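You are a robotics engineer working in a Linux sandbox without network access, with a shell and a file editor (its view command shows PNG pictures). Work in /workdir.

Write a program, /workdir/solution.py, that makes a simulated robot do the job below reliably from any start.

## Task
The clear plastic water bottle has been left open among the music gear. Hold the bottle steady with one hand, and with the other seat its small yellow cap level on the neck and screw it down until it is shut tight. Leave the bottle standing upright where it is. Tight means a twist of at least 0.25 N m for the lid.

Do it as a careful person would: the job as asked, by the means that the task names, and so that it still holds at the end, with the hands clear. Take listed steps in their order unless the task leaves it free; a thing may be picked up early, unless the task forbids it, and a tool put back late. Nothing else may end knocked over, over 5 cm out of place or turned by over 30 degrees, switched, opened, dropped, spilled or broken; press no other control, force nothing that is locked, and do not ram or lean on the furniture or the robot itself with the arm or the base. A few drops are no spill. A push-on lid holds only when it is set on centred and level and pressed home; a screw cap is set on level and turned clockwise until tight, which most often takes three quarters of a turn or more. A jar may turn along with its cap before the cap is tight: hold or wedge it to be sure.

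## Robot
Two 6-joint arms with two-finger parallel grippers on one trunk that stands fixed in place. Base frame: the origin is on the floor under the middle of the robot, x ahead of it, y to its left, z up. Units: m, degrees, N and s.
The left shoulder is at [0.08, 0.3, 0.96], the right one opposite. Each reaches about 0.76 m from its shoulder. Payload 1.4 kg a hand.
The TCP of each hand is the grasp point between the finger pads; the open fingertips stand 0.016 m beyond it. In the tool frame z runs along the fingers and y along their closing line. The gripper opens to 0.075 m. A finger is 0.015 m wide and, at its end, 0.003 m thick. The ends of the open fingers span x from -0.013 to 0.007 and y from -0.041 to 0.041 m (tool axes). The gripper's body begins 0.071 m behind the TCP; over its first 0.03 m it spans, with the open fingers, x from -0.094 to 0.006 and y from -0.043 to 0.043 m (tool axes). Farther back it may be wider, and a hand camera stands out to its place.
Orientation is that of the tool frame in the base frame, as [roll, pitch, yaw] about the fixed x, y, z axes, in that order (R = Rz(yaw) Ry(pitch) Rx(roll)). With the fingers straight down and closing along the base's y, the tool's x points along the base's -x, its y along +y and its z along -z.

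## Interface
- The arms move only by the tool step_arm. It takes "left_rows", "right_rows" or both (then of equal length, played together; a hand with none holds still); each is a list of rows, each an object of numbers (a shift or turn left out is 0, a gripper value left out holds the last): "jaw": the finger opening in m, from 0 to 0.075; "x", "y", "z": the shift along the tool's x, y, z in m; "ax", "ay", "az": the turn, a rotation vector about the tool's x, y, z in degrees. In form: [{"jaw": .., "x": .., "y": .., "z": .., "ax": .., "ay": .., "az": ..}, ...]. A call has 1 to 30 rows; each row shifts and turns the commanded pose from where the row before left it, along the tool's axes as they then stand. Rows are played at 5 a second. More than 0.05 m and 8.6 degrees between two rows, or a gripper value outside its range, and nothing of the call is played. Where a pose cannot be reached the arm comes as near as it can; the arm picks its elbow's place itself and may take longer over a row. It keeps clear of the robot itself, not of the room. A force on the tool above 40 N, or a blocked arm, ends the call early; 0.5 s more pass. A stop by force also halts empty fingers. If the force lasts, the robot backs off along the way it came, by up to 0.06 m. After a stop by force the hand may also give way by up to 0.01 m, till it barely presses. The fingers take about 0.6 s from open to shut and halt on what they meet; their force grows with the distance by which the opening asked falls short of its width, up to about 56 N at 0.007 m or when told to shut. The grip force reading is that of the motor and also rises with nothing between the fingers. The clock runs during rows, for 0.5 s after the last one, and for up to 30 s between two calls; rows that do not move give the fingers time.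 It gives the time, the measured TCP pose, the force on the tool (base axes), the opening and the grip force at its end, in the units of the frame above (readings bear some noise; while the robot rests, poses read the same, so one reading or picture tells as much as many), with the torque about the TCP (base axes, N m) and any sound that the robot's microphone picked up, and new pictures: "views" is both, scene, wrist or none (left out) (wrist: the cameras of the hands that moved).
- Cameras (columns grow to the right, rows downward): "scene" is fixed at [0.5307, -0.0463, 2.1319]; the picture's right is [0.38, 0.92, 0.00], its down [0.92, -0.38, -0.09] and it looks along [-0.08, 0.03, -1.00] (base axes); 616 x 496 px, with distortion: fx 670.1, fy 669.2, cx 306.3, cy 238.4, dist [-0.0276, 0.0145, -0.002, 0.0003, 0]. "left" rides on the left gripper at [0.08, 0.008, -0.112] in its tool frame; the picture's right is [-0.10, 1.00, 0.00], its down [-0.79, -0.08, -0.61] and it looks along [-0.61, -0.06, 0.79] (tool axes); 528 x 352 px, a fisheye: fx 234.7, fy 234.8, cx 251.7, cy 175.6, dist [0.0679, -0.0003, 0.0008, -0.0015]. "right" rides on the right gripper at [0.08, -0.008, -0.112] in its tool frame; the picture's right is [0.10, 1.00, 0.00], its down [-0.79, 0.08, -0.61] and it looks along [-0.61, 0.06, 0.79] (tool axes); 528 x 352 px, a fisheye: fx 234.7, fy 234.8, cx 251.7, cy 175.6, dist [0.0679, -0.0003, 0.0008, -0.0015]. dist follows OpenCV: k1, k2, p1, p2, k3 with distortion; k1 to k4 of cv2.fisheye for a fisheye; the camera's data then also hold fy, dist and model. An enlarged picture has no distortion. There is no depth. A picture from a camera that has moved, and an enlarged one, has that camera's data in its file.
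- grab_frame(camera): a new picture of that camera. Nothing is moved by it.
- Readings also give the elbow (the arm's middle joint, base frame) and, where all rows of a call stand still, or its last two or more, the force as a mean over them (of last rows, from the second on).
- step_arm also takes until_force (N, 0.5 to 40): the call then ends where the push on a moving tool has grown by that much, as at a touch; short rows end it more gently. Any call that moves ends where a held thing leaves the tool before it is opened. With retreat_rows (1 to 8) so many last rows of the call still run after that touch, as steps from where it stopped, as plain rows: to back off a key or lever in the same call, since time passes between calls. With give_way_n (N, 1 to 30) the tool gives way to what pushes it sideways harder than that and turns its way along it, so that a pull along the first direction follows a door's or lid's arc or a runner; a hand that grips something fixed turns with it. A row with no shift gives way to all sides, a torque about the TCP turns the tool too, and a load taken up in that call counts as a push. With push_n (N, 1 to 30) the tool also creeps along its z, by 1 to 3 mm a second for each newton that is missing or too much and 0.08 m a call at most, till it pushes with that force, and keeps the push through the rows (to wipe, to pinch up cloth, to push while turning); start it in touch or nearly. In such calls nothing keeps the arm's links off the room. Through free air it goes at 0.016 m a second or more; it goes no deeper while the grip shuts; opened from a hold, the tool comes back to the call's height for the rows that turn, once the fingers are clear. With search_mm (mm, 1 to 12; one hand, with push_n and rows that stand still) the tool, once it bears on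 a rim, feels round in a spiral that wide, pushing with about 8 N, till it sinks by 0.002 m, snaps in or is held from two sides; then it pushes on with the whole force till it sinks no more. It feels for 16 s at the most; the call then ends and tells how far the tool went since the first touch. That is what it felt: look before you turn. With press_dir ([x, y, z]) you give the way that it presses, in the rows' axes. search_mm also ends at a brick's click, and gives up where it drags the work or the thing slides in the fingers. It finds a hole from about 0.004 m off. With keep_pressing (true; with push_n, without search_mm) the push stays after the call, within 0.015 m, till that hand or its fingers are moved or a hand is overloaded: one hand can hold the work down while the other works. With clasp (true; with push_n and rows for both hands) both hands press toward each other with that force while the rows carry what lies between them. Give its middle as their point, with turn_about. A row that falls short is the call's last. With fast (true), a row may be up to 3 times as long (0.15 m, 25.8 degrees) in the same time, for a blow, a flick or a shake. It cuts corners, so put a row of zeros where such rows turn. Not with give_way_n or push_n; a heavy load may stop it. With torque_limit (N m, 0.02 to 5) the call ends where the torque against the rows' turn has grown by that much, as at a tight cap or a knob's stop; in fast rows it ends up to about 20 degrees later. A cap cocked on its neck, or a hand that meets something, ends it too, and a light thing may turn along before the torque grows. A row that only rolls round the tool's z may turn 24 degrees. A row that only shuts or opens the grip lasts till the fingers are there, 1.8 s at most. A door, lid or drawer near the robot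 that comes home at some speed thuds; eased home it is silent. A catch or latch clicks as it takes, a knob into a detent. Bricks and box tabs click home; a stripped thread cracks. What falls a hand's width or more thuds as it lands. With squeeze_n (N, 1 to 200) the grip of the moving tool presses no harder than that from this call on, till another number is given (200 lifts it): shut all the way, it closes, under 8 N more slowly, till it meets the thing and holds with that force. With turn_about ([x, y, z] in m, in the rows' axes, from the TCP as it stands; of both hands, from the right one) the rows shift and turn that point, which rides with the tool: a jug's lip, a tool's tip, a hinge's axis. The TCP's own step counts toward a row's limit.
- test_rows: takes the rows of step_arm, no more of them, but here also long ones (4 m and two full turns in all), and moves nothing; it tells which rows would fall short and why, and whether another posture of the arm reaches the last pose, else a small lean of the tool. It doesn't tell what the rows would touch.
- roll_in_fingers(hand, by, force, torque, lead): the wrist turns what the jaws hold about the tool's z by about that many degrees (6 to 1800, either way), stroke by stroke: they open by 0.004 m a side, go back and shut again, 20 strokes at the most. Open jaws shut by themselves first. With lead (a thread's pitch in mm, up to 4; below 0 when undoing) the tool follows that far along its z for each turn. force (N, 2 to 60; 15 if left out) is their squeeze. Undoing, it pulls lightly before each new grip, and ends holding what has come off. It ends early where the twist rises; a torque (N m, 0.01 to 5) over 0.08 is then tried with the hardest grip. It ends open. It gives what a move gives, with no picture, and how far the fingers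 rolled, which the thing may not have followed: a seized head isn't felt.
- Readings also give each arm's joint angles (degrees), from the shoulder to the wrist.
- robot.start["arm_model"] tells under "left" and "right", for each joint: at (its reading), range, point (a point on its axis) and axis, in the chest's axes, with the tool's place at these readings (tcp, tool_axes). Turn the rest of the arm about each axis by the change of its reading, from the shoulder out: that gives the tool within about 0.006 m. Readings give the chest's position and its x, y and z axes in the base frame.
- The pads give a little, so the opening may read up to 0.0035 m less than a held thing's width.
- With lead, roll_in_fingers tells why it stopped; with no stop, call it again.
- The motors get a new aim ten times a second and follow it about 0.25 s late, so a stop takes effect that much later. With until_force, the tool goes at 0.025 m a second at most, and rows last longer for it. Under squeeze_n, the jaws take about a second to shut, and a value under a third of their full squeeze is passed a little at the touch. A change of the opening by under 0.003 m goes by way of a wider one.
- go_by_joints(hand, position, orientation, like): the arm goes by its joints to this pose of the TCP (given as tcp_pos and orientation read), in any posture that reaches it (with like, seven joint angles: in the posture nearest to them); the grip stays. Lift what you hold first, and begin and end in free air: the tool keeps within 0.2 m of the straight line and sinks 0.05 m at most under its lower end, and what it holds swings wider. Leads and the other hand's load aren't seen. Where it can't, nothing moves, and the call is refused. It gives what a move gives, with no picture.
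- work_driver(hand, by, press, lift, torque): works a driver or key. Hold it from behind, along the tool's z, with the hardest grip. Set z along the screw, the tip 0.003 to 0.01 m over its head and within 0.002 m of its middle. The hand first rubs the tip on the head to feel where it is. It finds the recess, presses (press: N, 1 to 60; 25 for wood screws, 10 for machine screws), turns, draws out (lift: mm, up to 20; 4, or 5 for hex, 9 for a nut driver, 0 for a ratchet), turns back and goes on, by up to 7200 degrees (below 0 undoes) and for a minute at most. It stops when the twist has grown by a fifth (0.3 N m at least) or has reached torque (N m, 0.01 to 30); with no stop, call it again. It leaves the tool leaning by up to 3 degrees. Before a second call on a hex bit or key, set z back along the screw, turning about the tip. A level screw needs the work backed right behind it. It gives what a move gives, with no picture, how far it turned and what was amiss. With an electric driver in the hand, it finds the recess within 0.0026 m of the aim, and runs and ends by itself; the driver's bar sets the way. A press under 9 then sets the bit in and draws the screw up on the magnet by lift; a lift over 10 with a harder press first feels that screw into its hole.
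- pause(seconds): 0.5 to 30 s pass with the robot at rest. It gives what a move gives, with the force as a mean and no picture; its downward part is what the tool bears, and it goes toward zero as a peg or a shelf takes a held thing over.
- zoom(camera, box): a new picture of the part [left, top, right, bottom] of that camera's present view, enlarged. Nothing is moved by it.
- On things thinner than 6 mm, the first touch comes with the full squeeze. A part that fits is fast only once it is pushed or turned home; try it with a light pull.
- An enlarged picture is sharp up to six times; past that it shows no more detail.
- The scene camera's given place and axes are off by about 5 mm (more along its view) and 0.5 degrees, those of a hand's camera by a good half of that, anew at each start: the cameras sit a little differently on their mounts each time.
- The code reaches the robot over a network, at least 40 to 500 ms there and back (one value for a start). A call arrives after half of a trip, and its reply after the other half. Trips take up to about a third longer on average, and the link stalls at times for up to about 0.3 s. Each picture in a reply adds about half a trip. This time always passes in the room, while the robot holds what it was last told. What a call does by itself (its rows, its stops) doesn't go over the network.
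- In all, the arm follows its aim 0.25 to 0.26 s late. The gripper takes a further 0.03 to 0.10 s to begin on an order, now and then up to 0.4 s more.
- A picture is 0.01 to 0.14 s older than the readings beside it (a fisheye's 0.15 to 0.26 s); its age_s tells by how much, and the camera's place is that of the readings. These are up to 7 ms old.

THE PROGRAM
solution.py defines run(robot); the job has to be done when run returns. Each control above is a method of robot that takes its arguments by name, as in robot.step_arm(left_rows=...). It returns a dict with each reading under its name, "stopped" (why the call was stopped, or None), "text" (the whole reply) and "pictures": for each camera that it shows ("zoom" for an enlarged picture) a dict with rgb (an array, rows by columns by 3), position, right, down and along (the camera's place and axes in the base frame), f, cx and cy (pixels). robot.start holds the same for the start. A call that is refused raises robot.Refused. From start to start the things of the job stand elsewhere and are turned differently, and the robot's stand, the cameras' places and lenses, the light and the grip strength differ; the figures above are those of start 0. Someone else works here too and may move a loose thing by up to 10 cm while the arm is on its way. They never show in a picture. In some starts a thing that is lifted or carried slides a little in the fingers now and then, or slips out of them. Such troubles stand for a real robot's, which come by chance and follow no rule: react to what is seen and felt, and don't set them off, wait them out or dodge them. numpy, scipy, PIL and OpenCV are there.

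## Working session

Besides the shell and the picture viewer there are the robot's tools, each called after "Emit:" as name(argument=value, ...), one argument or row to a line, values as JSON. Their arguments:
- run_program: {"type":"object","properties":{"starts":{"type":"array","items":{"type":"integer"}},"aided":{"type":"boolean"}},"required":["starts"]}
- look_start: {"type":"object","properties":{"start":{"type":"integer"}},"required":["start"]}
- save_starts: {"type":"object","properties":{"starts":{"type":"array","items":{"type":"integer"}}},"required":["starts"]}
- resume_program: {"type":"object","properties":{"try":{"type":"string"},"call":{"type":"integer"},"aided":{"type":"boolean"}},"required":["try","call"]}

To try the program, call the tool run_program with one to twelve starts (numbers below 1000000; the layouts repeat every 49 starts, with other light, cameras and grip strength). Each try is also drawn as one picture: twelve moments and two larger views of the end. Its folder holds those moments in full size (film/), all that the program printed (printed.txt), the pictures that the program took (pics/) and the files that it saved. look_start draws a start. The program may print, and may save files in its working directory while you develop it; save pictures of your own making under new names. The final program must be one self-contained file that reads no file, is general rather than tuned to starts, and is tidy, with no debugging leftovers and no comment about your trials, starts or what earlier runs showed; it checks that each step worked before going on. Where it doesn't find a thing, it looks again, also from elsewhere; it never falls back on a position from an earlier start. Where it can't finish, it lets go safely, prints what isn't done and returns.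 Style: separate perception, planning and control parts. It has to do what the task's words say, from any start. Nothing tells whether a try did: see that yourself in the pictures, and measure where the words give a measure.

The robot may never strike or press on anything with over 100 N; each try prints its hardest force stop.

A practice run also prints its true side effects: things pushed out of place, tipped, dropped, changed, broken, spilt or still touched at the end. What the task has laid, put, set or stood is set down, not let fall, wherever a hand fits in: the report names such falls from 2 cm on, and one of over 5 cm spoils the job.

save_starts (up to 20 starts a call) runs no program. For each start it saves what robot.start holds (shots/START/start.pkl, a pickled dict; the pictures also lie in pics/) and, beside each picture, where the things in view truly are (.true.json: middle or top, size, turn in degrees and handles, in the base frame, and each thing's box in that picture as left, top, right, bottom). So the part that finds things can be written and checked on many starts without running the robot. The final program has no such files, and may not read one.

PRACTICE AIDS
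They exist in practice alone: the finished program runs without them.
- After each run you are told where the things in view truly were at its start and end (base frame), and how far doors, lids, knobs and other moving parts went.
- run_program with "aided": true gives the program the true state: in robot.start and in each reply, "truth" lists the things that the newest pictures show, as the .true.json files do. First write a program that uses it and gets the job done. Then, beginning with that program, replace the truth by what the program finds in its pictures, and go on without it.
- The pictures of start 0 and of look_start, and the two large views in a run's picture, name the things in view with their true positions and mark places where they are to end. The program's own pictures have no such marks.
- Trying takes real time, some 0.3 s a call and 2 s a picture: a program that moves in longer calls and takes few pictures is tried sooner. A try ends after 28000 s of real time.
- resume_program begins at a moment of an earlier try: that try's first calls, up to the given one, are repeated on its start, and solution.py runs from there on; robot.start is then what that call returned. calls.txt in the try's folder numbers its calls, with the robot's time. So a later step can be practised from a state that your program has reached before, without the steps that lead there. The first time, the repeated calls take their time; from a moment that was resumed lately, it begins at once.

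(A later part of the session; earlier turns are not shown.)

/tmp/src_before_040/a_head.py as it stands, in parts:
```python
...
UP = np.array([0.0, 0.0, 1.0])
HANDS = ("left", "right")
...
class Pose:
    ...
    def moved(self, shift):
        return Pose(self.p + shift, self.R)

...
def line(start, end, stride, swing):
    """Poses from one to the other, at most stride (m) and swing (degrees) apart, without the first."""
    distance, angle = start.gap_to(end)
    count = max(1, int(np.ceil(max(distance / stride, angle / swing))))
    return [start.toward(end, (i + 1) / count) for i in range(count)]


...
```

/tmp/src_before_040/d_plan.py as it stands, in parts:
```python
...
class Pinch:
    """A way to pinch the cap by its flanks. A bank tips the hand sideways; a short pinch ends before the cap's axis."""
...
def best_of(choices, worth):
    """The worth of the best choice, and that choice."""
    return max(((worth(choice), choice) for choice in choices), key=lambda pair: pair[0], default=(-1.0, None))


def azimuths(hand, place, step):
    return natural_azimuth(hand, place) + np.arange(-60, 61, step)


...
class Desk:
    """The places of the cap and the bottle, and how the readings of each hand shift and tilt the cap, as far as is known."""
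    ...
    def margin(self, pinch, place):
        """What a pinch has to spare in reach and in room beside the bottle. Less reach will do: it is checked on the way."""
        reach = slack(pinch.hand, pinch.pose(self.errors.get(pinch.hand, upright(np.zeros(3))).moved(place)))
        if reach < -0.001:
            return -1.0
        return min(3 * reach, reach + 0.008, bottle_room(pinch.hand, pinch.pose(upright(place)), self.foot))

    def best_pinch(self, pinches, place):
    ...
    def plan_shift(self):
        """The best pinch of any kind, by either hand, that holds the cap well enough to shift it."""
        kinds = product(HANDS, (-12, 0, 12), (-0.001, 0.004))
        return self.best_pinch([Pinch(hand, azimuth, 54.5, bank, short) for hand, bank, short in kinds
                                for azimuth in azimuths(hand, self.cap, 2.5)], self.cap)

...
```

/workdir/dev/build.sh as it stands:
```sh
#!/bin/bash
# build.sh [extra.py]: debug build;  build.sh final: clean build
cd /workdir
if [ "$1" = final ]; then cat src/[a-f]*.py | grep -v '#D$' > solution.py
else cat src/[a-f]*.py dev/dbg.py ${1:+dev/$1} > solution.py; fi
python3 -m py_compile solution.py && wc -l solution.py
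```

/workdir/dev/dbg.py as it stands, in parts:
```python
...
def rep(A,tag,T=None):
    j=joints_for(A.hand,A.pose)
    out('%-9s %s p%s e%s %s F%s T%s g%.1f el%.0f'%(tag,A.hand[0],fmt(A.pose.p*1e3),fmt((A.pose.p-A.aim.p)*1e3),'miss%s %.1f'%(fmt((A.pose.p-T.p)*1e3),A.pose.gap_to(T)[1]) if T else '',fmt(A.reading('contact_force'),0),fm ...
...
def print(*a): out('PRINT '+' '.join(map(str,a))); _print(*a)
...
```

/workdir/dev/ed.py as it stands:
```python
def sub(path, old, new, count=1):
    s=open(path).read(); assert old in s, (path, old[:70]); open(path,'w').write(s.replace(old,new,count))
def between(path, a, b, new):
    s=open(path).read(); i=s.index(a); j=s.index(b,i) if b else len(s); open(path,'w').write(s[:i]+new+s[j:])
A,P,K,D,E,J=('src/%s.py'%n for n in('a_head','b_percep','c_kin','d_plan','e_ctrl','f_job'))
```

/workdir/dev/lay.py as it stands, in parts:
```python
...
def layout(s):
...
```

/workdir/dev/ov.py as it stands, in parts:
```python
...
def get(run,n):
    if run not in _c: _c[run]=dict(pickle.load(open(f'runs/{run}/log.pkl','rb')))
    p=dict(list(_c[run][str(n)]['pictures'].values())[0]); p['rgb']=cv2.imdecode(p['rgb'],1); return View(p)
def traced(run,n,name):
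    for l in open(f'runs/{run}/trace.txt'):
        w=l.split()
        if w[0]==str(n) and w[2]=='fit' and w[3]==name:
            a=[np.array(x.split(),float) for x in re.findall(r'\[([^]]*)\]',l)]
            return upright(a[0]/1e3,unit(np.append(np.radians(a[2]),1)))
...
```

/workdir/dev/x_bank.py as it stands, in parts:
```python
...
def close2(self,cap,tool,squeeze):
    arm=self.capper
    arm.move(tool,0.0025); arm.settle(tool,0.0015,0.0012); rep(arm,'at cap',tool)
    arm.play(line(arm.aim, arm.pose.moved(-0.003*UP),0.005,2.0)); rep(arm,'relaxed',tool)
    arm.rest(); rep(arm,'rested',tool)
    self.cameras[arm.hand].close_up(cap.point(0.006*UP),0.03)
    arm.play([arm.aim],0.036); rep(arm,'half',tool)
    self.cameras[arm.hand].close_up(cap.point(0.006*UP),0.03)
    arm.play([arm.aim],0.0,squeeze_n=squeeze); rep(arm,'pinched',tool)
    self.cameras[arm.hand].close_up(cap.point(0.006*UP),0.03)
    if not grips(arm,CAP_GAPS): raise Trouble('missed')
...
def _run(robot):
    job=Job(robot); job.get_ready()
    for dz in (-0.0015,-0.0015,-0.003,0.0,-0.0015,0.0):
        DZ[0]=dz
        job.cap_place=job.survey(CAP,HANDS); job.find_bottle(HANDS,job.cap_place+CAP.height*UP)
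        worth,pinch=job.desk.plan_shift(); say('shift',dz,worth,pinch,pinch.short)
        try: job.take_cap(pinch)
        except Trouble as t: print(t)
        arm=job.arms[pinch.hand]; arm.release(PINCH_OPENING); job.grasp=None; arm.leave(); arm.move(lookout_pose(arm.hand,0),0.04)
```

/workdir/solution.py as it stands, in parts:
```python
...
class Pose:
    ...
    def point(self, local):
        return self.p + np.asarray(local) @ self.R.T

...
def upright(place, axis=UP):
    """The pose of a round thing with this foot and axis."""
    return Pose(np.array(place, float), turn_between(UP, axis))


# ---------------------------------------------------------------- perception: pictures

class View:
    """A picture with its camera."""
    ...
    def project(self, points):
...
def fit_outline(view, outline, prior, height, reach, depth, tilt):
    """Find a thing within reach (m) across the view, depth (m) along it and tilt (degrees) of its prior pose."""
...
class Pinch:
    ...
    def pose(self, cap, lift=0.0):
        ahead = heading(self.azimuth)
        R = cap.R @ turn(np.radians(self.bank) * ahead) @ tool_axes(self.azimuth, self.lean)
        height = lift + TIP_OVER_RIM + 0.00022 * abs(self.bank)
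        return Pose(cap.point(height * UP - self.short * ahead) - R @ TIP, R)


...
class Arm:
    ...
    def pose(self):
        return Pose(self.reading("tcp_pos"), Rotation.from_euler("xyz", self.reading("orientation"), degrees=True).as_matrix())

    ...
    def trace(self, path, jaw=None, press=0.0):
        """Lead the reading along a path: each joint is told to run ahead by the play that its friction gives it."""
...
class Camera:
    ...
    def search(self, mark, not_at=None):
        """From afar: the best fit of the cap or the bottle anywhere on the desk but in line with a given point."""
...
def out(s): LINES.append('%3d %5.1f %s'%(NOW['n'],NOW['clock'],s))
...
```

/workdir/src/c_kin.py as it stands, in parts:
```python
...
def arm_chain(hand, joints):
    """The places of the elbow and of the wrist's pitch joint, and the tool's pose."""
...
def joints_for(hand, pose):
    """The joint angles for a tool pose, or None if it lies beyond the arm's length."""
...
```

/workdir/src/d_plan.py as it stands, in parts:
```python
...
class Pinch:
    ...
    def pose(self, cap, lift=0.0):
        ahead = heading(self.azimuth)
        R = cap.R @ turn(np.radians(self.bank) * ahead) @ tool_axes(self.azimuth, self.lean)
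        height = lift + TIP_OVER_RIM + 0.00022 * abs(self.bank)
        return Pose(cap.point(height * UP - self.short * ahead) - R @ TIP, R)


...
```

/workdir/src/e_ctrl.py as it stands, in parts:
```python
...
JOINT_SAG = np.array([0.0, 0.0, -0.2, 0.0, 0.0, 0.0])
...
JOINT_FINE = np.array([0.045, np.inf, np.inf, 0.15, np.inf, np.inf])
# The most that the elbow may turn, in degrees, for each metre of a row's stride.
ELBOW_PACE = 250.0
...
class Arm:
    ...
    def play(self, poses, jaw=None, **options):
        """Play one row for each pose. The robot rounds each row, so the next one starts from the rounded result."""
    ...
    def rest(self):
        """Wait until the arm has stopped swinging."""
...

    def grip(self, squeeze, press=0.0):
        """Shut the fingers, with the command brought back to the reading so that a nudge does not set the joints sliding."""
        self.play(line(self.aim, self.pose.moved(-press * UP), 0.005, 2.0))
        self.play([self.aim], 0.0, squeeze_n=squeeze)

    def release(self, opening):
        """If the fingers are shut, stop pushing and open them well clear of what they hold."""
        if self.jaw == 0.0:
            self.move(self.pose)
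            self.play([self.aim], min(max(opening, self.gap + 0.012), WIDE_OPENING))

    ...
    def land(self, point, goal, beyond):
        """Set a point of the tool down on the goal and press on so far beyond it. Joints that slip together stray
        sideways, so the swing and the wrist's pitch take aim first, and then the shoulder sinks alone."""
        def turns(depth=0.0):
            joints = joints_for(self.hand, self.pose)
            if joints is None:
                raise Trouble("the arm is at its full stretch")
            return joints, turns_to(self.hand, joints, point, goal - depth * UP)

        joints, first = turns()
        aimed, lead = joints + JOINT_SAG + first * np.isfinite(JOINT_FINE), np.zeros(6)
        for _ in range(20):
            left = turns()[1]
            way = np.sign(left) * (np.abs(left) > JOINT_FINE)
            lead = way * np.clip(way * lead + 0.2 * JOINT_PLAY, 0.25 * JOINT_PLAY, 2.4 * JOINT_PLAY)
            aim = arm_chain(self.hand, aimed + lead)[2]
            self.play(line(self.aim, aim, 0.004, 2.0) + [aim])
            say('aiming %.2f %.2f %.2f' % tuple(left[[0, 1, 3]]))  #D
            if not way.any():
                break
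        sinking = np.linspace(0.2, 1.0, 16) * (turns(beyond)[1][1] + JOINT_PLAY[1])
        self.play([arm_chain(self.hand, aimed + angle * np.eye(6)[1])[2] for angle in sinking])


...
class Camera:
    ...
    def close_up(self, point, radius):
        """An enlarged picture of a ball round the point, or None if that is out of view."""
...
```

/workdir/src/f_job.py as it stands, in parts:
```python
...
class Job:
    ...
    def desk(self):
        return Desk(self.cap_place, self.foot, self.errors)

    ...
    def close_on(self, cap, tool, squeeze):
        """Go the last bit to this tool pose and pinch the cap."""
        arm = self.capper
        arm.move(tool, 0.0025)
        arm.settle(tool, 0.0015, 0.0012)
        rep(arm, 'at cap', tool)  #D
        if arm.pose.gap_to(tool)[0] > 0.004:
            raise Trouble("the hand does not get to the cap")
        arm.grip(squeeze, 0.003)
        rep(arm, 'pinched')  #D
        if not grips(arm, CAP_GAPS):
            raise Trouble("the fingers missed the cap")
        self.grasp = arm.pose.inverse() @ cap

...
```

```bash
cd /workdir && ls dev; cat > dev/t_side.py <<'E'
import sys,pickle,re,numpy as np,cv2
sys.path.insert(0,'.')
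import solution as S
# t_side.py out run:call ... : draw the logged fit over its picture
ims=[]
for a in sys.argv[2:]:
    run,tags=a.split(':'); L=dict(pickle.load(open(f'runs/{run}/log.pkl','rb'))); T=open(f'runs/{run}/trace.txt').read()
    for tag in tags.split(','):
        m=re.search(r'^ *%s +[\d.]+ fit (\w+) ([\d.]+) \[([^\]]*)\] \[([^\]]*)\] \[([^\]]*)\]'%tag,T,re.M)
        pic=dict(L[tag]['pictures']['zoom']); pic['rgb']=cv2.imdecode(pic['rgb'],1)
        p=np.array(m.group(3).split(),float)/1e3; d=np.array(m.group(4).split(),float)/1e3; t=np.radians(np.array(m.group(5).split(),float))
        v=S.View(pic); axis=np.append(t,np.sqrt(1-t@t)); out=getattr(S,m.group(1))
        fit=S.fit_outline(v,out,S.upright(p,axis),.013,.007,.005,2.0)
        im=np.ascontiguousarray(np.clip((pic['rgb']/255.)**.7*290,0,255).astype(np.uint8)[...,::-1])
        for e in out(v,fit.pose):
            for q in v.project(fit.pose.point(e.points)): cv2.circle(im,(int(q[0]),int(q[1])),1,(0,0,255),-1)
        im=cv2.resize(im,(500,500))[::-1,::-1].copy(); cv2.putText(im,'%s %s %s %.2f'%(run[4:],tag,m.group(2),fit.support),(5,18),0,.6,(0,255,0),1); ims.append(im)
while len(ims)%3: ims.append(ims[0]*0)
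cv2.imwrite(sys.argv[1],np.vstack([np.hstack(ims[i:i+3]) for i in range(0,len(ims),3)]))
E
python3 dev/t_side.py /tmp/v.png 042_start20:77,80,203,206 041_start20:42,88
```

```text
build.sh
cases.py
dbg.py
e1.py
e10.py
e11.py
e12.py
e2.py
e3.py
e4.py
e5.py
e6.py
e7.py
e8.py
e9.py
ed.py
feat.py
fingers.py
kin.py
last.sh
lay.py
lib0.py
m1.png
m2.png
mont.py
ov.py
pics.py
pinchsteps.py
reach.py
rect.py
resume.sh
safe_024.py
show.py
stop.py
sum.sh
summ.py
t.png
t_b.py
t_desk.py
t_fit.py
t_leads.py
t_leads2.py
t_look.py
t_m.py
t_m2.py
t_m3.py
t_ov2.py
t_plan.py
t_s20.py
t_search.py
t_seat.py
t_spots.py
t_top.py
t_var.py
t_var2.py
tile.py
x1.py
x2.py
x3.py
x4.py
x5.py
x_bank.py
x_stop_lower.py
```

View /tmp/v.png

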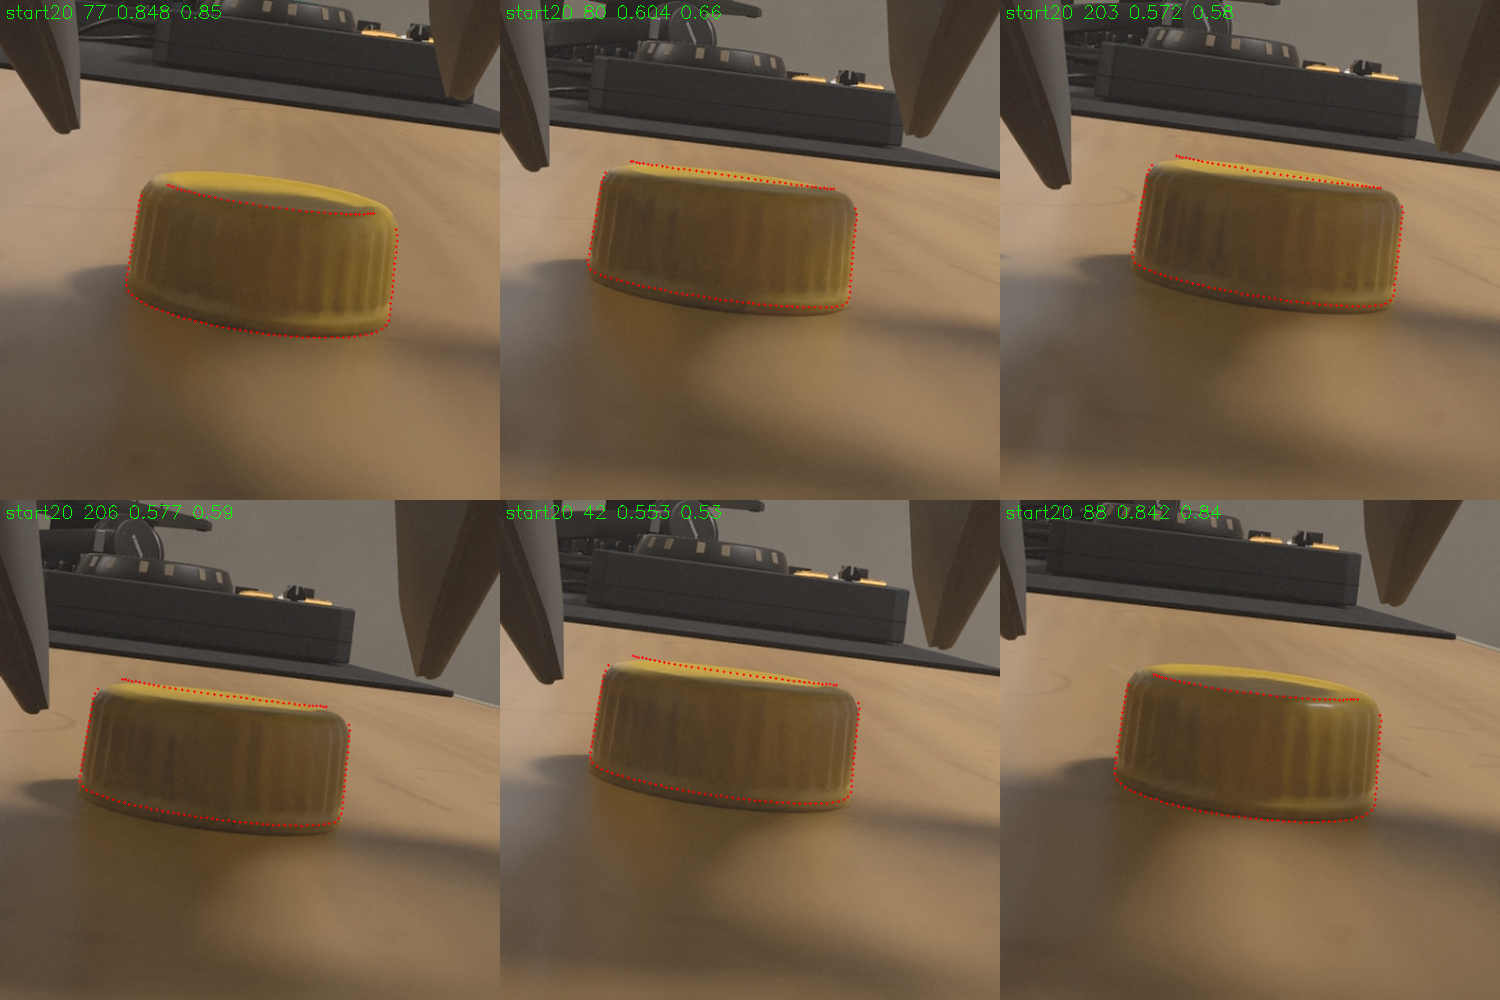

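```bash
cd /workdir && python3 - <<'E'
import sys; sys.path.insert(0,'dev')
from ed import *
between(E,'    def grip(self','    def release(self','''    def grip(self, squeeze, dip=0.0):
        """Shut the fingers, with the command brought back to the reading so that a nudge does not set the joints sliding.
        A dip of the shoulder's command, in degrees, keeps the hand from riding up."""
        joints = joints_for(self.hand, self.pose)
        aim = self.pose if joints is None else arm_chain(self.hand, joints + JOINT_SAG + dip * SHOULDER)[2]
        self.play(line(self.aim, aim, 0.005, 2.0))
        self.play([aim], 0.0, squeeze_n=squeeze)

''')
sub(E,'aimed + angle * np.eye(6)[1]','aimed + angle * SHOULDER')
sub(E,'# The most that the elbow','SHOULDER = np.eye(6)[1]\n# The most that the elbow')
sub(J,'arm.grip(squeeze, 0.003)','arm.grip(squeeze, 0.35)')
sub(D,'0.00022 * abs(self.bank)','0.0001 * abs(self.bank)')
s=open('dev/x_bank.py').read()
s=s.replace("arm.play(line(arm.aim, arm.pose.moved(-0.003*UP),0.005,2.0));","arm.play(line(arm.aim, arm_chain(arm.hand,joints_for(arm.hand,arm.pose)+JOINT_SAG+.35*SHOULDER)[2],0.005,2.0));")
s=s.replace("(-0.0015,-0.0015,-0.003,0.0,-0.0015,0.0)","(0.0,)*7").replace("    arm.play([arm.aim],0.036); rep(arm,'half',tool)\n    self.cameras[arm.hand].close_up(cap.point(0.006*UP),0.03)\n","").replace("    arm.rest(); rep(arm,'rested',tool)\n","")
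open('dev/x_bank.py','w').write(s)
E
dev/build.sh x_bank.py
```

```text
1586 solution.py
```

Emit:
run_program(
  starts=[20],
  aided=true,
)

```text
start 20: the program ran to its end; ended at 445 s after 279 calls; force stops 0; side effects: none; picture: runs/043_start20/film.png
truly, at the start (base frame, m): water bottle middle [0.582, -0.117, 0.856], turned 126.0 degrees; tape record key middle [0.479, 0.306, 0.793], slid to -0.0 (shut 0.0, open 0.002); tape play key middle [0.501, 0.284, 0.793], slid to -0.0 (shut 0.0, open 0.002); tape rewind key middle [0.524, 0.261, 0.793], slid to -0.0 (shut 0.0, open 0.002); cassette middle [0.389, 0.403, 0.756], turned -37.0 degrees; tape stop key middle [0.547, 0.238, 0.793], slid to -0.0 (shut 0.0, open 0.002); tape recorder lid middle [0.57, 0.33, 0.807], turned to -0.0 degrees (shut 0.0, open 100.0); cassette middle [0.456, 0.47, 0.756], turned -46.0 degrees; tape recorder middle [0.587, 0.346, 0.778], turned -45.0 degrees; sponge middle [0.265, 0.506, 0.766]; cassette middle [0.523, 0.537, 0.756], turned -55.0 degrees; rechargeable battery middle [0.304, 0.575, 0.757], turned -5.0 degrees; marker pen middle [0.696, 0.265, 0.759], turned 40.0 degrees; velvet record brush middle [0.665, 0.127, 0.763], turned -35.0 degrees; rechargeable battery middle [0.324, 0.621, 0.757], turned -35.0 degrees; lid middle [0.651, -0.085, 0.756], turned -45.0 degrees
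truly, at the end (base frame, m): water bottle middle [0.581, -0.116, 0.856], turned 125.0 degrees; tape record key middle [0.479, 0.306, 0.793], slid to -0.0 (shut 0.0, open 0.002); tape play key middle [0.501, 0.284, 0.793], slid to -0.0 (shut 0.0, open 0.002); tape rewind key middle [0.524, 0.261, 0.793], slid to -0.0 (shut 0.0, open 0.002); tape stop key middle [0.547, 0.238, 0.793], slid to -0.0 (shut 0.0, open 0.002); tape recorder lid middle [0.57, 0.33, 0.807], turned to -0.0 degrees (shut 0.0, open 100.0); cassette middle [0.389, 0.403, 0.756], turned -37.0 degrees; tape recorder middle [0.587, 0.346, 0.778], turned -45.0 degrees; cassette middle [0.456, 0.47, 0.756], turned -46.0 degrees; sponge middle [0.265, 0.506, 0.766]
truly, parts that move: tape record key slides from 0 (shut) to 2 (open) mm: -0 at the start, -0 to -0 on the way, -0 at the end; tape play key slides from 0 (shut) to 2 (open) mm: -0 at the start, -0 to -0 on the way, -0 at the end; tape rewind key slides from 0 (shut) to 2 (open) mm: -0 at the start, -0 to -0 on the way, -0 at the end; tape stop key slides from 0 (shut) to 2 (open) mm: -0 at the start, -0 to -0 on the way, -0 at the end; tape recorder lid turns from 0 (shut) to 100 (open) degrees: -0 at the start, -0 to -0 on the way, -0 at the end; speed switch slides from 0 (shut) to 30 (open) mm: 0 at the start, 0 to 0 on the way, 0 at the end; platter turns from 0 (shut) to 360 (open) degrees: -0 at the start, -0 to -0 on the way, -0 at the end; record player start key slides from 0 (shut) to 2 (open) mm: -0 at the start, -0 to -0 on the way, -0 at the end
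missed
calls 279 clock 445.0
```

```bash
cd /workdir && grep -v 'sight\|rest \|replan\|low \|fit cap_\|survey bottle\|settle' runs/043_start20/trace.txt | cut -c1-150 | tail -n +5
```

```text
 14  22.1 survey cap [658.5 -86.7 750.0] | w[582 -117 856] y126 t0 l[651 -85 756] y-45 t0
 16  22.1 shift 0.000 -0.006 Pinch(left az-35 l54 b-12) 0.004
 36  58.4 at cap    l p[647.4 -80.2 782.4] e[2.0 -3.0 9.5] miss[0.9 -0.2 1.2] 0.3 F[4 -2 1] T[0.12 0.03 0.14] g43.9 el18
 37  59.8 relaxed   l p[647.9 -81.3 784.8] e[0.8 -1.3 5.0] miss[1.4 -1.3 3.6] 0.6 F[4 -2 0] T[0.02 0.04 0.02] g43.9 el17
 40  63.8 pinched   l p[648.4 -81.5 781.6] e[1.3 -1.5 1.8] miss[1.9 -1.5 0.4] 0.7 F[-1 0 -1] T[-0.07 -0.12 -0.01] g31.4 el17
 51  80.6 survey cap [661.7 -85.2 750.0] | w[582 -117 856] y126 t0 l[654 -83 756] y-44 t0
 53  80.6 shift 0.000 0.005 Pinch(left az-45 l54 b-12) 0.004
 73 115.9 at cap    l p[648.7 -79.3 784.0] e[0.2 -1.1 -2.5] miss[0.4 0.0 1.5] 0.3 F[6 -4 -3] T[-0.01 -0.05 0.01] g44.6 el20
 74 117.3 relaxed   l p[649.7 -80.2 786.5] e[1.3 -1.0 5.2] miss[1.4 -0.9 4.0] 0.6 F[3 -2 1] T[-0.01 0.08 0.01] g44.6 el20
 77 122.5 TRUTH lid [0.654, -0.083, 0.756] -> [0.673, -0.103, 0.756] tilt 0
 77 122.5 pinched   l p[648.3 -80.1 785.3] e[-0.1 -0.9 4.0] miss[0.0 -0.8 2.8] 0.2 F[-11 6 2] T[0.02 -0.03 0.01] g0.0 el20
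 79 124.0 PRINT missed
 88 139.1 survey cap [681.8 -104.8 750.0] | w[582 -117 856] y126 t0 l[673 -103 756] y50 t0
 90 139.1 shift 0.000 -0.005 Pinch(right az65 l54 b0) -0.001
110 174.4 at cap    r p[671.5 -108.6 770.3] e[2.8 2.3 9.4] miss[0.3 -0.0 1.3] 0.4 F[-2 -1 2] T[-0.06 0.02 -0.07] g43.9 el18
111 175.8 relaxed   r p[670.7 -108.1 768.6] e[-0.4 0.6 0.8] miss[-0.5 0.5 -0.4] 0.3 F[-9 -1 2] T[0.02 0.00 0.00] g43.9 el18
114 180.0 pinched   r p[670.8 -108.1 768.8] e[-0.3 0.6 1.0] miss[-0.4 0.5 -0.2] 0.4 F[-3 -1 0] T[-0.02 -0.02 -0.04] g30.7 el18
125 197.3 survey cap [681.5 -104.8 750.0] | w[581 -117 856] y125 t0 l[673 -103 756] y50 t0
127 197.3 shift 0.000 -0.003 Pinch(right az67 l54 b0) -0.001
145 229.5 at cap    r p[671.2 -108.0 770.4] e[1.2 2.1 5.9] miss[0.1 0.3 0.9] 0.2 F[-6 1 1] T[-0.02 -0.04 -0.04] g43.6 el14
146 230.7 relaxed   r p[670.9 -106.6 766.9] e[0.1 1.5 -1.0] miss[-0.2 1.7 -2.6] 0.3 F[-7 -0 1] T[0.07 -0.06 0.05] g43.6 el15
150 236.2 pinched   r p[674.0 -106.9 774.7] e[3.2 1.2 6.8] miss[2.9 1.4 5.2] 0.7 F[3 0 1] T[-0.06 0.06 -0.04] g30.4 el12
161 253.1 survey cap [688.2 -104.6 750.0] | w[581 -117 856] y125 t0 l[680 -103 756] y50 t0
163 253.1 shift 0.000 0.001 Pinch(right az65 l54 b0) -0.001
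183 288.9 at cap    r p[677.3 -108.5 768.7] e[-2.8 3.2 -3.7] miss[0.0 -0.3 -0.2] 0.1 F[-12 -2 2] T[0.08 -0.03 0.01] g44.6 el18
184 290.3 relaxed   r p[677.8 -108.0 769.2] e[0.9 0.6 3.0] miss[0.5 0.2 0.3] 0.2 F[-6 -0 1] T[0.00 -0.02 -0.03] g44.6 el18
187 294.3 pinched   r p[679.2 -107.6 772.6] e[2.3 1.0 6.4] miss[1.9 0.6 3.7] 0.2 F[-8 -0 1] T[0.01 -0.05 0.03] g30.7 el16
198 311.5 survey cap [690.8 -104.8 750.0] | w[581 -116 856] y125 t0 l[682 -103 756] y50 t0
200 311.5 shift 0.000 0.001 Pinch(right az50 l54 b12) -0.001
224 354.8 at cap    r p[685.1 -105.6 771.6] e[4.5 0.5 10.6] miss[0.4 0.4 2.0] 0.2 F[-11 -3 4] T[0.01 -0.09 -0.02] g44.6 el10
225 356.2 relaxed   r p[686.3 -105.3 774.0] e[1.7 0.4 5.0] miss[1.6 0.7 4.4] 0.3 F[-7 -1 2] T[-0.03 -0.07 -0.01] g44.6 el9
228 360.4 pinched   r p[686.3 -105.3 774.1] e[1.7 0.4 5.1] miss[1.6 0.7 4.5] 0.5 F[-8 -2 2] T[-0.01 -0.08 -0.02] g30.0 el10
239 378.7 survey cap [692.9 -107.9 750.0] | w[581 -116 856] y125 t0 l[684 -106 756] y51 t0
241 378.7 shift 0.000 0.002 Pinch(right az47 l54 b12) -0.001
265 420.2 at cap    r p[685.7 -108.3 771.8] e[3.4 0.4 9.6] miss[0.4 0.2 2.0] 0.1 F[-7 -1 2] T[0.05 -0.10 0.02] g43.9 el14
266 421.6 relaxed   r p[686.6 -109.3 772.9] e[1.3 -0.9 3.7] miss[1.3 -0.8 3.1] 0.4 F[10 0 -2] T[-0.15 0.06 -0.09] g43.9 el14
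270 427.3 pinched   r p[685.8 -108.8 771.3] e[0.5 -0.4 2.1] miss[0.5 -0.3 1.5] 0.4 F[3 -0 0] T[0.00 0.06 -0.02] g31.0 el14
```

```bash
cd /workdir && python3 - <<'E'
s=open('dev/x_bank.py').read()
s=s.replace(".35*SHOULDER",".9*SHOULDER").replace("worth,pinch=job.desk.plan_shift();","worth,pinch=job.desk.best_pinch([Pinch('left',az,54.5,-12,0.004) for az in azimuths('left',job.cap_place,2.5)],job.cap_place);")
open('dev/x_bank.py','w').write(s)
E
dev/build.sh x_bank.py
```

```text
1586 solution.py
```

Emit:
run_program(
  starts=[20],
  aided=true,
)

```text
start 20: the program crashed; ended at 375 s after 240 calls; force stops 6, the hardest at 40 N; side effects: none; picture: runs/044_start20/film.png
truly, at the start (base frame, m): water bottle middle [0.582, -0.117, 0.856], turned 126.0 degrees; tape record key middle [0.479, 0.306, 0.793], slid to -0.0 (shut 0.0, open 0.002); tape play key middle [0.501, 0.284, 0.793], slid to -0.0 (shut 0.0, open 0.002); tape rewind key middle [0.524, 0.261, 0.793], slid to -0.0 (shut 0.0, open 0.002); cassette middle [0.389, 0.403, 0.756], turned -37.0 degrees; tape stop key middle [0.547, 0.238, 0.793], slid to -0.0 (shut 0.0, open 0.002); tape recorder lid middle [0.57, 0.33, 0.807], turned to -0.0 degrees (shut 0.0, open 100.0); cassette middle [0.456, 0.47, 0.756], turned -46.0 degrees; tape recorder middle [0.587, 0.346, 0.778], turned -45.0 degrees; sponge middle [0.265, 0.506, 0.766]; cassette middle [0.523, 0.537, 0.756], turned -55.0 degrees; rechargeable battery middle [0.304, 0.575, 0.757], turned -5.0 degrees; marker pen middle [0.696, 0.265, 0.759], turned 40.0 degrees; velvet record brush middle [0.665, 0.127, 0.763], turned -35.0 degrees; rechargeable battery middle [0.324, 0.621, 0.757], turned -35.0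 degrees; lid middle [0.651, -0.085, 0.756], turned -45.0 degrees
truly, at the end (base frame, m): water bottle middle [0.58, -0.12, 0.856], turned 127.0 degrees; lid middle [0.677, -0.102, 0.756], turned 5.0 degrees; velvet record brush middle [0.665, 0.127, 0.763], turned -35.0 degrees; speed switch middle [0.853, -0.059, 0.806], slid to 0.0 (shut 0.0, open 0.03); tape stop key middle [0.547, 0.238, 0.793], slid to -0.0 (shut 0.0, open 0.002); platter middle [0.904, 0.055, 0.807], turned to -0.0 degrees (shut 0.0, open 360.0); record player middle [0.926, 0.021, 0.804], turned -45.0 degrees; record player start key middle [0.923, -0.117, 0.802], slid to -0.0 (shut 0.0, open 0.002); tape rewind key middle [0.524, 0.261, 0.793], slid to -0.0 (shut 0.0, open 0.002); marker pen middle [0.696, 0.265, 0.759], turned 40.0 degrees; tape play key middle [0.501, 0.284, 0.793], slid to -0.0 (shut 0.0, open 0.002); record player volume knob middle [0.949, -0.143, 0.808], turned to -140.0 degrees (shut -140.0, open 140.0); top desk drawers desk drawer middle [0.46, 0.149, 0.504], slid to 0.0 (shut 0.0, open 0.385); tape recorder lid middle [0.57, 0.33, 0.807], turned to -0.0 degrees (shut 0.0, open 100.0); tape record key middle [0.479, 0.306, 0.793], slid to -0.0 (shut 0.0, open 0.002); tape recorder middle [0.587, 0.346, 0.778], turned -45.0 degrees
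truly, parts that move: tape record key slides from 0 (shut) to 2 (open) mm: -0 at the start, -0 to -0 on the way, -0 at the end; tape play key slides from 0 (shut) to 2 (open) mm: -0 at the start, -0 to -0 on the way, -0 at the end; tape rewind key slides from 0 (shut) to 2 (open) mm: -0 at the start, -0 to -0 on the way, -0 at the end; tape stop key slides from 0 (shut) to 2 (open) mm: -0 at the start, -0 to -0 on the way, -0 at the end; tape recorder lid turns from 0 (shut) to 100 (open) degrees: -0 at the start, -0 to -0 on the way, -0 at the end; speed switch slides from 0 (shut) to 30 (open) mm: 0 at the start, 0 to 0 on the way, 0 at the end; platter turns from 0 (shut) to 360 (open) degrees: -0 at the start, -0 to -0 on the way, -0 at the end; record player start key slides from 0 (shut) to 2 (open) mm: -0 at the start, -0 to -0 on the way, -0 at the end
missed
stopped in row 6 (left hand): the force on the tool passed its limit at 40 N (the readings are from after the stop); the commanded pose is now the measured one
stopped in row 6 (left hand): the force on the tool passed its limit at 40 N (the readings are from after the stop); the commanded pose is now the measured one
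stopped in row 5 (left hand): the force on the tool passed its limit at 40 N (the readings are from after the stop); the commanded pose is now the measured one
stopped in row 1 (left hand): the force on the tool passed its limit at 40 N (the readings are from after the stop); the commanded pose is now the measured one
calls 240 clock 374.7
Traceback (most recent call last):
  File "solution.py", line 1561, in run
    try: _run(Spy(robot))
         ~~~~^^^^^^^^^^^^
  File "solution.py", line 1586, in _run
    arm=job.arms[pinch.hand]; arm.release(PINCH_OPENING); job.grasp=None; arm.leave(); arm.move(lookout_pose(arm.hand,0),0.04)
                                                                          ~~~~~~~~~^^
  File "solution.py", line 878, in leave
    self.move(self.way_in[-1], 0.012 if self.pose.gap_to(self.way_in[-1])[0] < 0.07 else 0.025)
    ~~~~~~~~~^^^^^^^^^^^^^^^^^^^^^^^^^^^^^^^^^^^^^^^^^^^^^^^^^^^^^^^^^^^^^^^^^^^^^^^^^^^^^^^^^^
  File "solution.py", line 868, in move
    self.trace([path[0].toward(target, share) for share in shares], jaw, press)
    ~~~~~~~~~~^^^^^^^^^^^^^^^^^^^^^^^^^^^^^^^^^^^^^^^^^^^^^^^^^^^^^^^^^^^^^^^^^
  File "solution.py", line 857, in trace
    self.play(aims[1:] + aims[-1:], jaw)
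    ~~~~~~~~~^^^^^^^^^^^^^^^^^^^^^^^^^^^
  File "solution.py", line 824, in play
    raise Trouble(reply["stopped"])
<run_path>.Trouble: stopped in row 7 (left hand): the force on the tool passed its limit at 40 N (the readings are from after the stop); the commanded pose is now the measured one
```

```bash
cd /workdir && grep -v 'sight\|rest \|replan\|low \|fit cap_\|survey bottle\|settle' runs/044_start20/trace.txt | cut -c1-150 | tail -n +5
```

```text
 14  22.2 survey cap [658.5 -86.7 750.0] | w[582 -117 856] y126 t0 l[651 -85 756] y-45 t0
 16  22.2 shift 0.000 -0.006 Pinch(left az-35 l54 b-12) 0.004
 35  56.6 at cap    l p[646.4 -80.4 783.1] e[0.2 -3.3 6.8] miss[-0.0 -1.0 0.9] 0.2 F[3 -1 0] T[0.04 0.01 0.06] g43.9 el18
 36  57.8 relaxed   l p[646.6 -80.8 783.1] e[2.1 -1.4 9.2] miss[0.2 -1.4 0.9] 0.3 F[2 -2 1] T[0.00 0.05 0.00] g43.9 el18
 40  63.4 pinched   l p[648.3 -82.3 782.1] e[3.8 -2.9 8.2] miss[1.9 -2.9 -0.1] 1.0 F[8 -5 -1] T[0.05 0.05 0.02] g29.4 el18
 51  80.3 survey cap [665.7 -91.0 750.0] | w[582 -117 856] y126 t0 l[658 -89 756] y-28 t0
 53  80.3 shift 0.000 -0.001 Pinch(left az-43 l54 b-12) 0.004
 74 117.6 at cap    l p[655.7 -86.2 783.5] e[0.0 -0.2 -1.5] miss[0.7 0.3 1.4] 0.1 F[8 -4 -2] T[0.16 0.04 0.08] g44.6 el9
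 75 119.2 relaxed   l p[655.7 -86.4 782.5] e[1.8 -1.2 8.3] miss[0.7 0.1 0.4] 0.3 F[-8 5 3] T[0.02 -0.05 0.00] g44.6 el11
 78 124.6 TRUTH lid [0.658, -0.089, 0.756] -> [0.677, -0.102, 0.756] tilt 0
 78 124.6 pinched   l p[655.5 -86.2 781.3] e[1.6 -1.0 7.1] miss[0.5 0.3 -0.8] 0.1 F[-11 6 3] T[-0.04 -0.05 -0.03] g0.0 el10
 81 127.5 PRINT missed
 90 142.7 survey cap [685.7 -103.5 750.0] | w[580 -120 856] y127 t0 l[677 -102 756] y5 t0
 92 142.7 shift 0.000 -1.004 Pinch(left az-33 l54 b-12) 0.004
 97 156.1 TEXT left hand out of reach, approached as far as the arm can: row 11 (row 11: the arm is stretched; short by 0.024 m and 0.0 degrees)
100 160.3 STOPPED stopped (left hand): the force on the tool passed its limit at 40 N (the readings are from after the stop); the commanded pose is no
100 160.3 anchored [-8.3 4.0 -24.5]
105 167.9 TEXT left hand out of reach, approached as far as the arm can: row 7 (row 7: the arm is stretched; short by 0.008 m and 1.0 degrees)
108 172.0 anchored [-5.7 3.8 -8.3]
112 178.0 STOPPED stopped in row 6 (left hand): the force on the tool passed its limit at 40 N (the readings are from after the stop); the commanded p
115 182.2 anchored [-0.3 0.5 1.0]
115 182.2 PRINT stopped in row 6 (left hand): the force on the tool passed its limit at 40 N (the readings are from after the stop); the commanded pos
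121 192.0 survey cap [685.7 -103.6 750.0] | w[580 -120 856] y127 t0 l[677 -102 756] y5 t0
123 192.0 shift 0.000 -1.004 Pinch(left az-33 l54 b-12) 0.004
128 205.2 TEXT left hand out of reach, approached as far as the arm can: row 11 (row 11: the arm is stretched; short by 0.024 m and 0.0 degrees)
131 209.4 anchored [-0.2 0.2 -3.2]
136 216.8 TEXT left hand out of reach, approached as far as the arm can: row 7 (row 7: the arm is stretched; short by 0.008 m and 1.0 degrees)
140 222.4 anchored [3.7 -1.7 11.1]
145 229.7 STOPPED stopped in row 6 (left hand): the force on the tool passed its limit at 40 N (the readings are from after the stop); the commanded p
147 232.4 anchored [0.3 0.2 0.2]
147 232.4 PRINT stopped in row 6 (left hand): the force on the tool passed its limit at 40 N (the readings are from after the stop); the commanded pos
153 241.9 survey cap [685.7 -103.5 750.0] | w[580 -120 856] y127 t0 l[677 -102 756] y5 t0
155 241.9 shift 0.000 -1.004 Pinch(left az-33 l54 b-12) 0.004
160 255.1 TEXT left hand out of reach, approached as far as the arm can: row 10 (row 10: the arm is stretched; short by 0.021 m and 0.0 degrees)
164 260.8 anchored [2.7 -0.9 11.2]
169 267.8 TEXT left hand out of reach, approached as far as the arm can: row 5 (row 5: the arm is stretched; short by 0.008 m and 1.0 degrees)
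173 273.5 anchored [3.6 -1.4 11.6]
178 280.8 STOPPED stopped in row 5 (left hand): the force on the tool passed its limit at 40 N (the readings are from after the stop); the commanded p
181 285.0 anchored [2.9 -1.7 11.7]
181 285.0 PRINT stopped in row 5 (left hand): the force on the tool passed its limit at 40 N (the readings are from after the stop); the commanded pos
187 294.8 survey cap [685.5 -103.6 750.0] | w[580 -120 856] y127 t0 l[677 -102 756] y5 t0
189 294.8 shift 0.000 -1.004 Pinch(left az-33 l54 b-12) 0.004
194 308.0 TEXT left hand out of reach, approached as far as the arm can: row 11 (row 11: the arm is stretched; short by 0.024 m and 0.0 degrees)
197 312.2 anchored [-5.3 3.4 -16.9]
202 318.9 TEXT left hand out of reach, approached as far as the arm can: row 3 (row 3: the arm is stretched; short by 0.008 m and 0.0 degrees)
205 323.0 anchored [4.0 -1.3 15.0]
209 328.1 TEXT left hand out of reach, approached as far as the arm can: row 2 (row 2: the arm is stretched; short by 0.008 m and 1.0 degrees)
212 332.3 anchored [-5.2 3.5 -16.7]
216 338.1 TEXT left hand out of reach, approached as far as the arm can: row 4 (row 4: the arm is stretched; short by 0.006 m and 0.0 degrees)
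219 342.3 anchored [-1.3 1.7 -4.1]
223 348.5 TEXT left hand out of reach, approached as far as the arm can: row 7 (row 7: the arm is stretched; short by 0.004 m and 0.0 degrees)
226 352.7 anchored [4.0 -1.9 8.9]
226 352.7 at cap    l p[653.5 -65.9 796.2] e[4.0 -1.9 8.9] miss[-22.3 38.9 12.3] 6.6 F[2 -0 -0] T[0.11 0.00 0.09] g43.6 el5
227 353.9 relaxed   l p[654.9 -65.8 792.6] e[3.1 -0.9 5.6] miss[-20.9 39.0 8.7] 6.2 F[-11 5 3] T[0.18 -0.08 0.11] g43.6 el6
231 360.4 STOPPED stopped in row 1 (left hand): the force on the tool passed its limit at 40 N (the readings are from after the stop); the commanded p
233 363.1 anchored [0.8 -0.8 1.0]
233 363.1 PRINT stopped in row 1 (left hand): the force on the tool passed its limit at 40 N (the readings are from after the stop); the commanded pos
237 370.5 STOPPED stopped in row 7 (left hand): the force on the tool passed its limit at 40 N (the readings are from after the stop); the commanded p
240 374.7 anchored [-3.0 0.8 -10.7]
```

```bash
cd /workdir && dev/build.sh && cat dev/t_m2.py; cat dev/lay.py | head -30; for f in runs/041_start19 runs/028_start8 runs/030_start24 runs/041_start33 runs/041_start5; do echo $f; grep -h 'survey\| plan \|shift\|fit cap_side' $f/trace.txt | head -6 | cut -c1-120; done
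```

```text
1563 solution.py
import sys,time; sys.path.insert(0,'dev')
def say(*a,**k): pass
for f in ('a_head','b_percep','c_kin','d_plan'): exec(open(f'src/{f}.py').read())
from lay import layout
def d(p,cap,foot):
    T=p.pose(upright(cap)); j=joints_for(p.hand,T)
    return '%s az%4.0f b%3.0f s%2.0f sl%3.0f room%3.0f'%(p.hand[0],p.azimuth,p.bank,p.short*1e3,slack(p.hand,T)*1e3,bottle_room(p.hand,T,foot)*1e3)
for s in range(49):
    foot,C=layout(s); D=Desk(C,foot,{})
    w,p=D.plan_pick(C)
    if w<.02:
        t=time.time(); v,q=D.plan_shift(); spot=D.plan_spot(q,lambda way:True) if w<ENOUGH and v>=max(w+.002,SCANT) else None
        print('%2d'%s,np.round(foot[:2],3),np.round(C[:2],3),'w%3.0f'%(w*1e3),d(p,C,foot),*(('| shift',d(q,C,foot),np.round((spot-C)[:2]*1e3),'->',d(D.plan_pick(spot)[1],spot,foot),'%.1fs'%(time.time()-t)) if spot is not None else []))
import json,glob,numpy as np,pickle
def layout(s):
    B=C=None
    for f in glob.glob(f'/workdir/shots/{s}/pics/*.true.json'):
        for t in json.load(open(f))['things']:
            if t['name']=='water bottle': B=np.array([*t['centre'][:2],.75])
            if t['name']=='lid': C=np.array([*t['centre'][:2],.75])
    if C is None:
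        for f in glob.glob(f'/workdir/shots/{s}/pics/*.true.json'):
            for t in json.load(open(f))['things']:
                if t['name']=='tape recorder': C=np.array([t['centre'][0]+.063,t['centre'][1]-.431,.75])
    return B,C
runs/041_start19
 14  17.4 survey cap [681.7 20.0 750.0] | w[611 55 856] y135 t0 l[686 21 756] y-45 t0
 16  17.4 survey bottle [607.2 53.8 750.0] | w[611 55 856] y135 t0 l[686 21 756] y-45 t0
 16  17.4 plan -0.022 Pinch(left az8 l54 b0)
 24  21.9 shift 0.003 Pinch(right az40 l54 b12) [586.5 -35.0 750.0]
 38  39.4 survey cap [681.8 20.0 750.0] | w[611 55 856] y135 t0 l[686 21 756] y-45 t0
 40  39.4 survey bottle [607.2 53.8 750.0] | w[611 55 856] y135 t0 l[686 21 756] y-45 t0
runs/028_start8
 12  17.9 survey cap [696.5 24.5 750.0] | w[597 65 856] y49 t0 l[686 21 756] y-45 t0
 17  21.8 survey bottle [605.9 68.3 750.0] | w[597 65 856] y49 t0 l[686 21 756] y-45 t0
 17  21.8 plan -0.020 Pinch(left az2 l54 b0)
 21  25.6 shift 0.002 Pinch(right az25 l54 b12) [566.1 -10.4 750.0]
 35  46.7 fit cap_side_outline 0.718 [693.7 26.8 750.6] [5.4 -1.5 0.1] [0.4 0.2]
 39  51.5 fit cap_side_outline 0.705 [692.6 29.0 750.7] [-1.1 2.2 0.0] [0.4 0.0]
runs/030_start24
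 12  16.2 survey cap [640.9 -85.9 750.0] | w[590 -136 856] y-29 t0 l[651 -85 756] y-45 t0
 14  16.2 survey bottle [581.8 -136.3 750.0] | w[590 -136 856] y-29 t0 l[651 -85 756] y-45 t0
 14  16.2 plan -0.009 Pinch(right az-37 l54 b0)
 22  21.3 shift 0.010 Pinch(left az-36 l54 b-12) [670.9 -33.9 750.0]
 37  40.8 fit cap_side_outline 0.840 [654.3 -96.0 766.6] [0.2 2.8 -1.0] [-3.5 0.5]
 40  44.1 fit cap_side_outline 0.816 [652.8 -95.6 766.6] [-1.5 0.4 0.0] [-2.2 -0.0]
runs/041_start33
 18  22.1 survey cap [654.4 58.0 750.0] | w[581 18 856] y-87 t0 l[651 57 756] y-45 t0
 21  22.1 survey bottle [584.6 18.0 750.0] | w[581 18 856] y-87 t0 l[651 57 756] y-45 t0
 21  22.1 plan 0.008 Pinch(left az-70 l54 b0)
 28  27.5 shift 0.009 Pinch(left az-45 l54 b-12) None
 44  48.2 fit cap_side_outline 0.756 [657.1 55.9 745.1] [-2.3 2.3 -1.4] [3.1 -1.1]
 47  51.7 fit cap_side_outline 0.747 [660.1 58.4 745.3] [2.9 2.4 0.2] [2.9 0.4]
runs/041_start5
 14  18.3 survey cap [649.5 51.6 750.0] | w[589 135 856] y-74 t0 l[651 57 756] y-45 t0
 18  18.3 survey bottle [586.6 130.1 750.0] | w[589 135 856] y-74 t0 l[651 57 756] y-45 t0
 18  18.3 plan 0.013 Pinch(left az25 l54 b0)
 34  40.3 fit cap_side_outline 0.697 [657.6 49.6 757.0] [0.2 1.0 -0.4] [-4.2 4.4]
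 37  43.5 fit cap_side_outline 0.678 [659.5 52.1 757.3] [1.9 2.5 0.3] [-3.2 4.5]
 65  84.9 fit cap_side_outline 0.903 [580.9 133.3 1007.6] [-5.0 -0.7 1.2] [-3.4 4.0]
```

```bash
cd /workdir && cat > dev/t_m4.py <<'E'
import sys,time; sys.path.insert(0,'dev')
def say(*a,**k): pass
for f in ('a_head','b_percep','c_kin','d_plan'): exec(open(f'src/{f}.py').read())
from lay import layout
def err(d,t): t=np.radians(t); return upright(np.array(d)/1e3,np.append(t,np.sqrt(1-t@t)))
ERR={20:{'left':err([3,-10,14],[-4,.3]),'right':err([8,4,3],[.5,-1.6])},24:{'left':err([2,-10,16],[-3,.3])},8:{'right':err([7,7,1],[.4,0])}}
import re
T=open('runs/041_start19/trace.txt').read(); print([m for m in re.findall(r'fit cap_\w+ .*',T)][:8])
for s in (20,24,19,8):
    foot,C=layout(s)
    for name,E in (('none',{}),('seen',ERR.get(s,{}))):
      if name=='seen' and not E: continue
      D=Desk(C,foot,E); print(s,name,end=': ')
      for bank,short,lean in ((0,-1,54.5),(0,2,54.5),(0,5,54.5),(6,-1,54.5),(6,2,54.5),(12,-1,54.5),(12,4,54.5),(0,-1,60),(0,5,60),(12,5,60)):
        w,p=best_of([Pinch(h,a,lean,b*bank,short/1e3) for h in HANDS for b in (1,-1) for a in azimuths(h,C,1.5)],lambda p:D.margin(p,C))
        print('b%d s%d l%d %s%3.0f |'%(bank,short,lean,p.hand[0],w*1e3),end=' ')
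      print()
E
python3 dev/t_m4.py
```

```text
['fit cap_outline 0.786 [687.6 30.0 754.4] [5.8 10.0 -3.6] [0.2 1.2]', 'fit cap_outline 0.891 [687.8 29.5 754.9] [6.0 9.5 -3.1] [-1.0 -1.6]', 'fit cap_outline 0.970 [686.3 29.7 754.9] [-1.5 0.2 0.0] [0.2 -0.6]', 'fit cap_side_outline 0.706 [686.4 29.0 754.7] [0.2 -0.7 -0.2] [0.2 -0.8]', 'fit cap_side_outline 0.772 [691.5 31.8 754.6] [5.1 2.8 -0.1] [0.3 -0.5]', 'fit cap_outline 0.894 [689.0 29.9 754.9] [7.2 9.9 -3.1] [0.7 0.2]', 'fit cap_outline 0.932 [686.4 29.3 755.0] [-2.6 -0.6 0.1] [-0.8 -1.4]', 'fit cap_side_outline 0.781 [688.6 26.2 754.9] [2.2 -3.1 -0.1] [-0.0 -0.8]']
20 none: b0 s-1 l54 l-11 | b0 s2 l54 l -9 | b0 s5 l54 l -6 | b6 s-1 l54 l -4 | b6 s2 l54 l -2 | b12 s-1 l54 l  0 | b12 s4 l54 l  5 | b0 s-1 l60 l  1 | b0 s5 l60 l  7 | b12 s5 l60 l 15 | 
20 seen: b0 s-1 l54 l -8 | b0 s2 l54 l -6 | b0 s5 l54 l -3 | b6 s-1 l54 l -2 | b6 s2 l54 l  0 | b12 s-1 l54 l  4 | b12 s4 l54 l  7 | b0 s-1 l60 l  3 | b0 s5 l60 l  9 | b12 s5 l60 l 16 | 
24 none: b0 s-1 l54 l  0 | b0 s2 l54 l  3 | b0 s5 l54 l  6 | b6 s-1 l54 l  5 | b6 s2 l54 l  8 | b12 s-1 l54 l 12 | b12 s4 l54 l 15 | b0 s-1 l60 l 14 | b0 s5 l60 l 19 | b12 s5 l60 l 23 | 
24 seen: b0 s-1 l54 l  2 | b0 s2 l54 l  5 | b0 s5 l54 l  8 | b6 s-1 l54 l  7 | b6 s2 l54 l 10 | b12 s-1 l54 l 13 | b12 s4 l54 l 16 | b0 s-1 l60 l 15 | b0 s5 l60 l 20 | b12 s5 l60 l 23 | 
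19 none: b0 s-1 l54 r -7 | b0 s2 l54 r -5 | b0 s5 l54 r -4 | b6 s-1 l54 r -2 | b6 s2 l54 r -0 | b12 s-1 l54 r  1 | b12 s4 l54 r  5 | b0 s-1 l60 r  1 | b0 s5 l60 r  6 | b12 s5 l60 r 14 | 
8 none: b0 s-1 l54 r  8 | b0 s2 l54 r  9 | b0 s5 l54 r 10 | b6 s-1 l54 r  9 | b6 s2 l54 r 12 | b12 s-1 l54 r 11 | b12 s4 l54 r 15 | b0 s-1 l60 r 14 | b0 s5 l60 r 17 | b12 s5 l60 r 23 | 
8 seen: b0 s-1 l54 l-15 | b0 s2 l54 r -1 | b0 s5 l54 r  3 | b6 s-1 l54 l-15 | b6 s2 l54 r  0 | b12 s-1 l54 r  2 | b12 s4 l54 r  7 | b0 s-1 l60 r 11 | b0 s5 l60 r 13 | b12 s5 l60 r 19 | 
```

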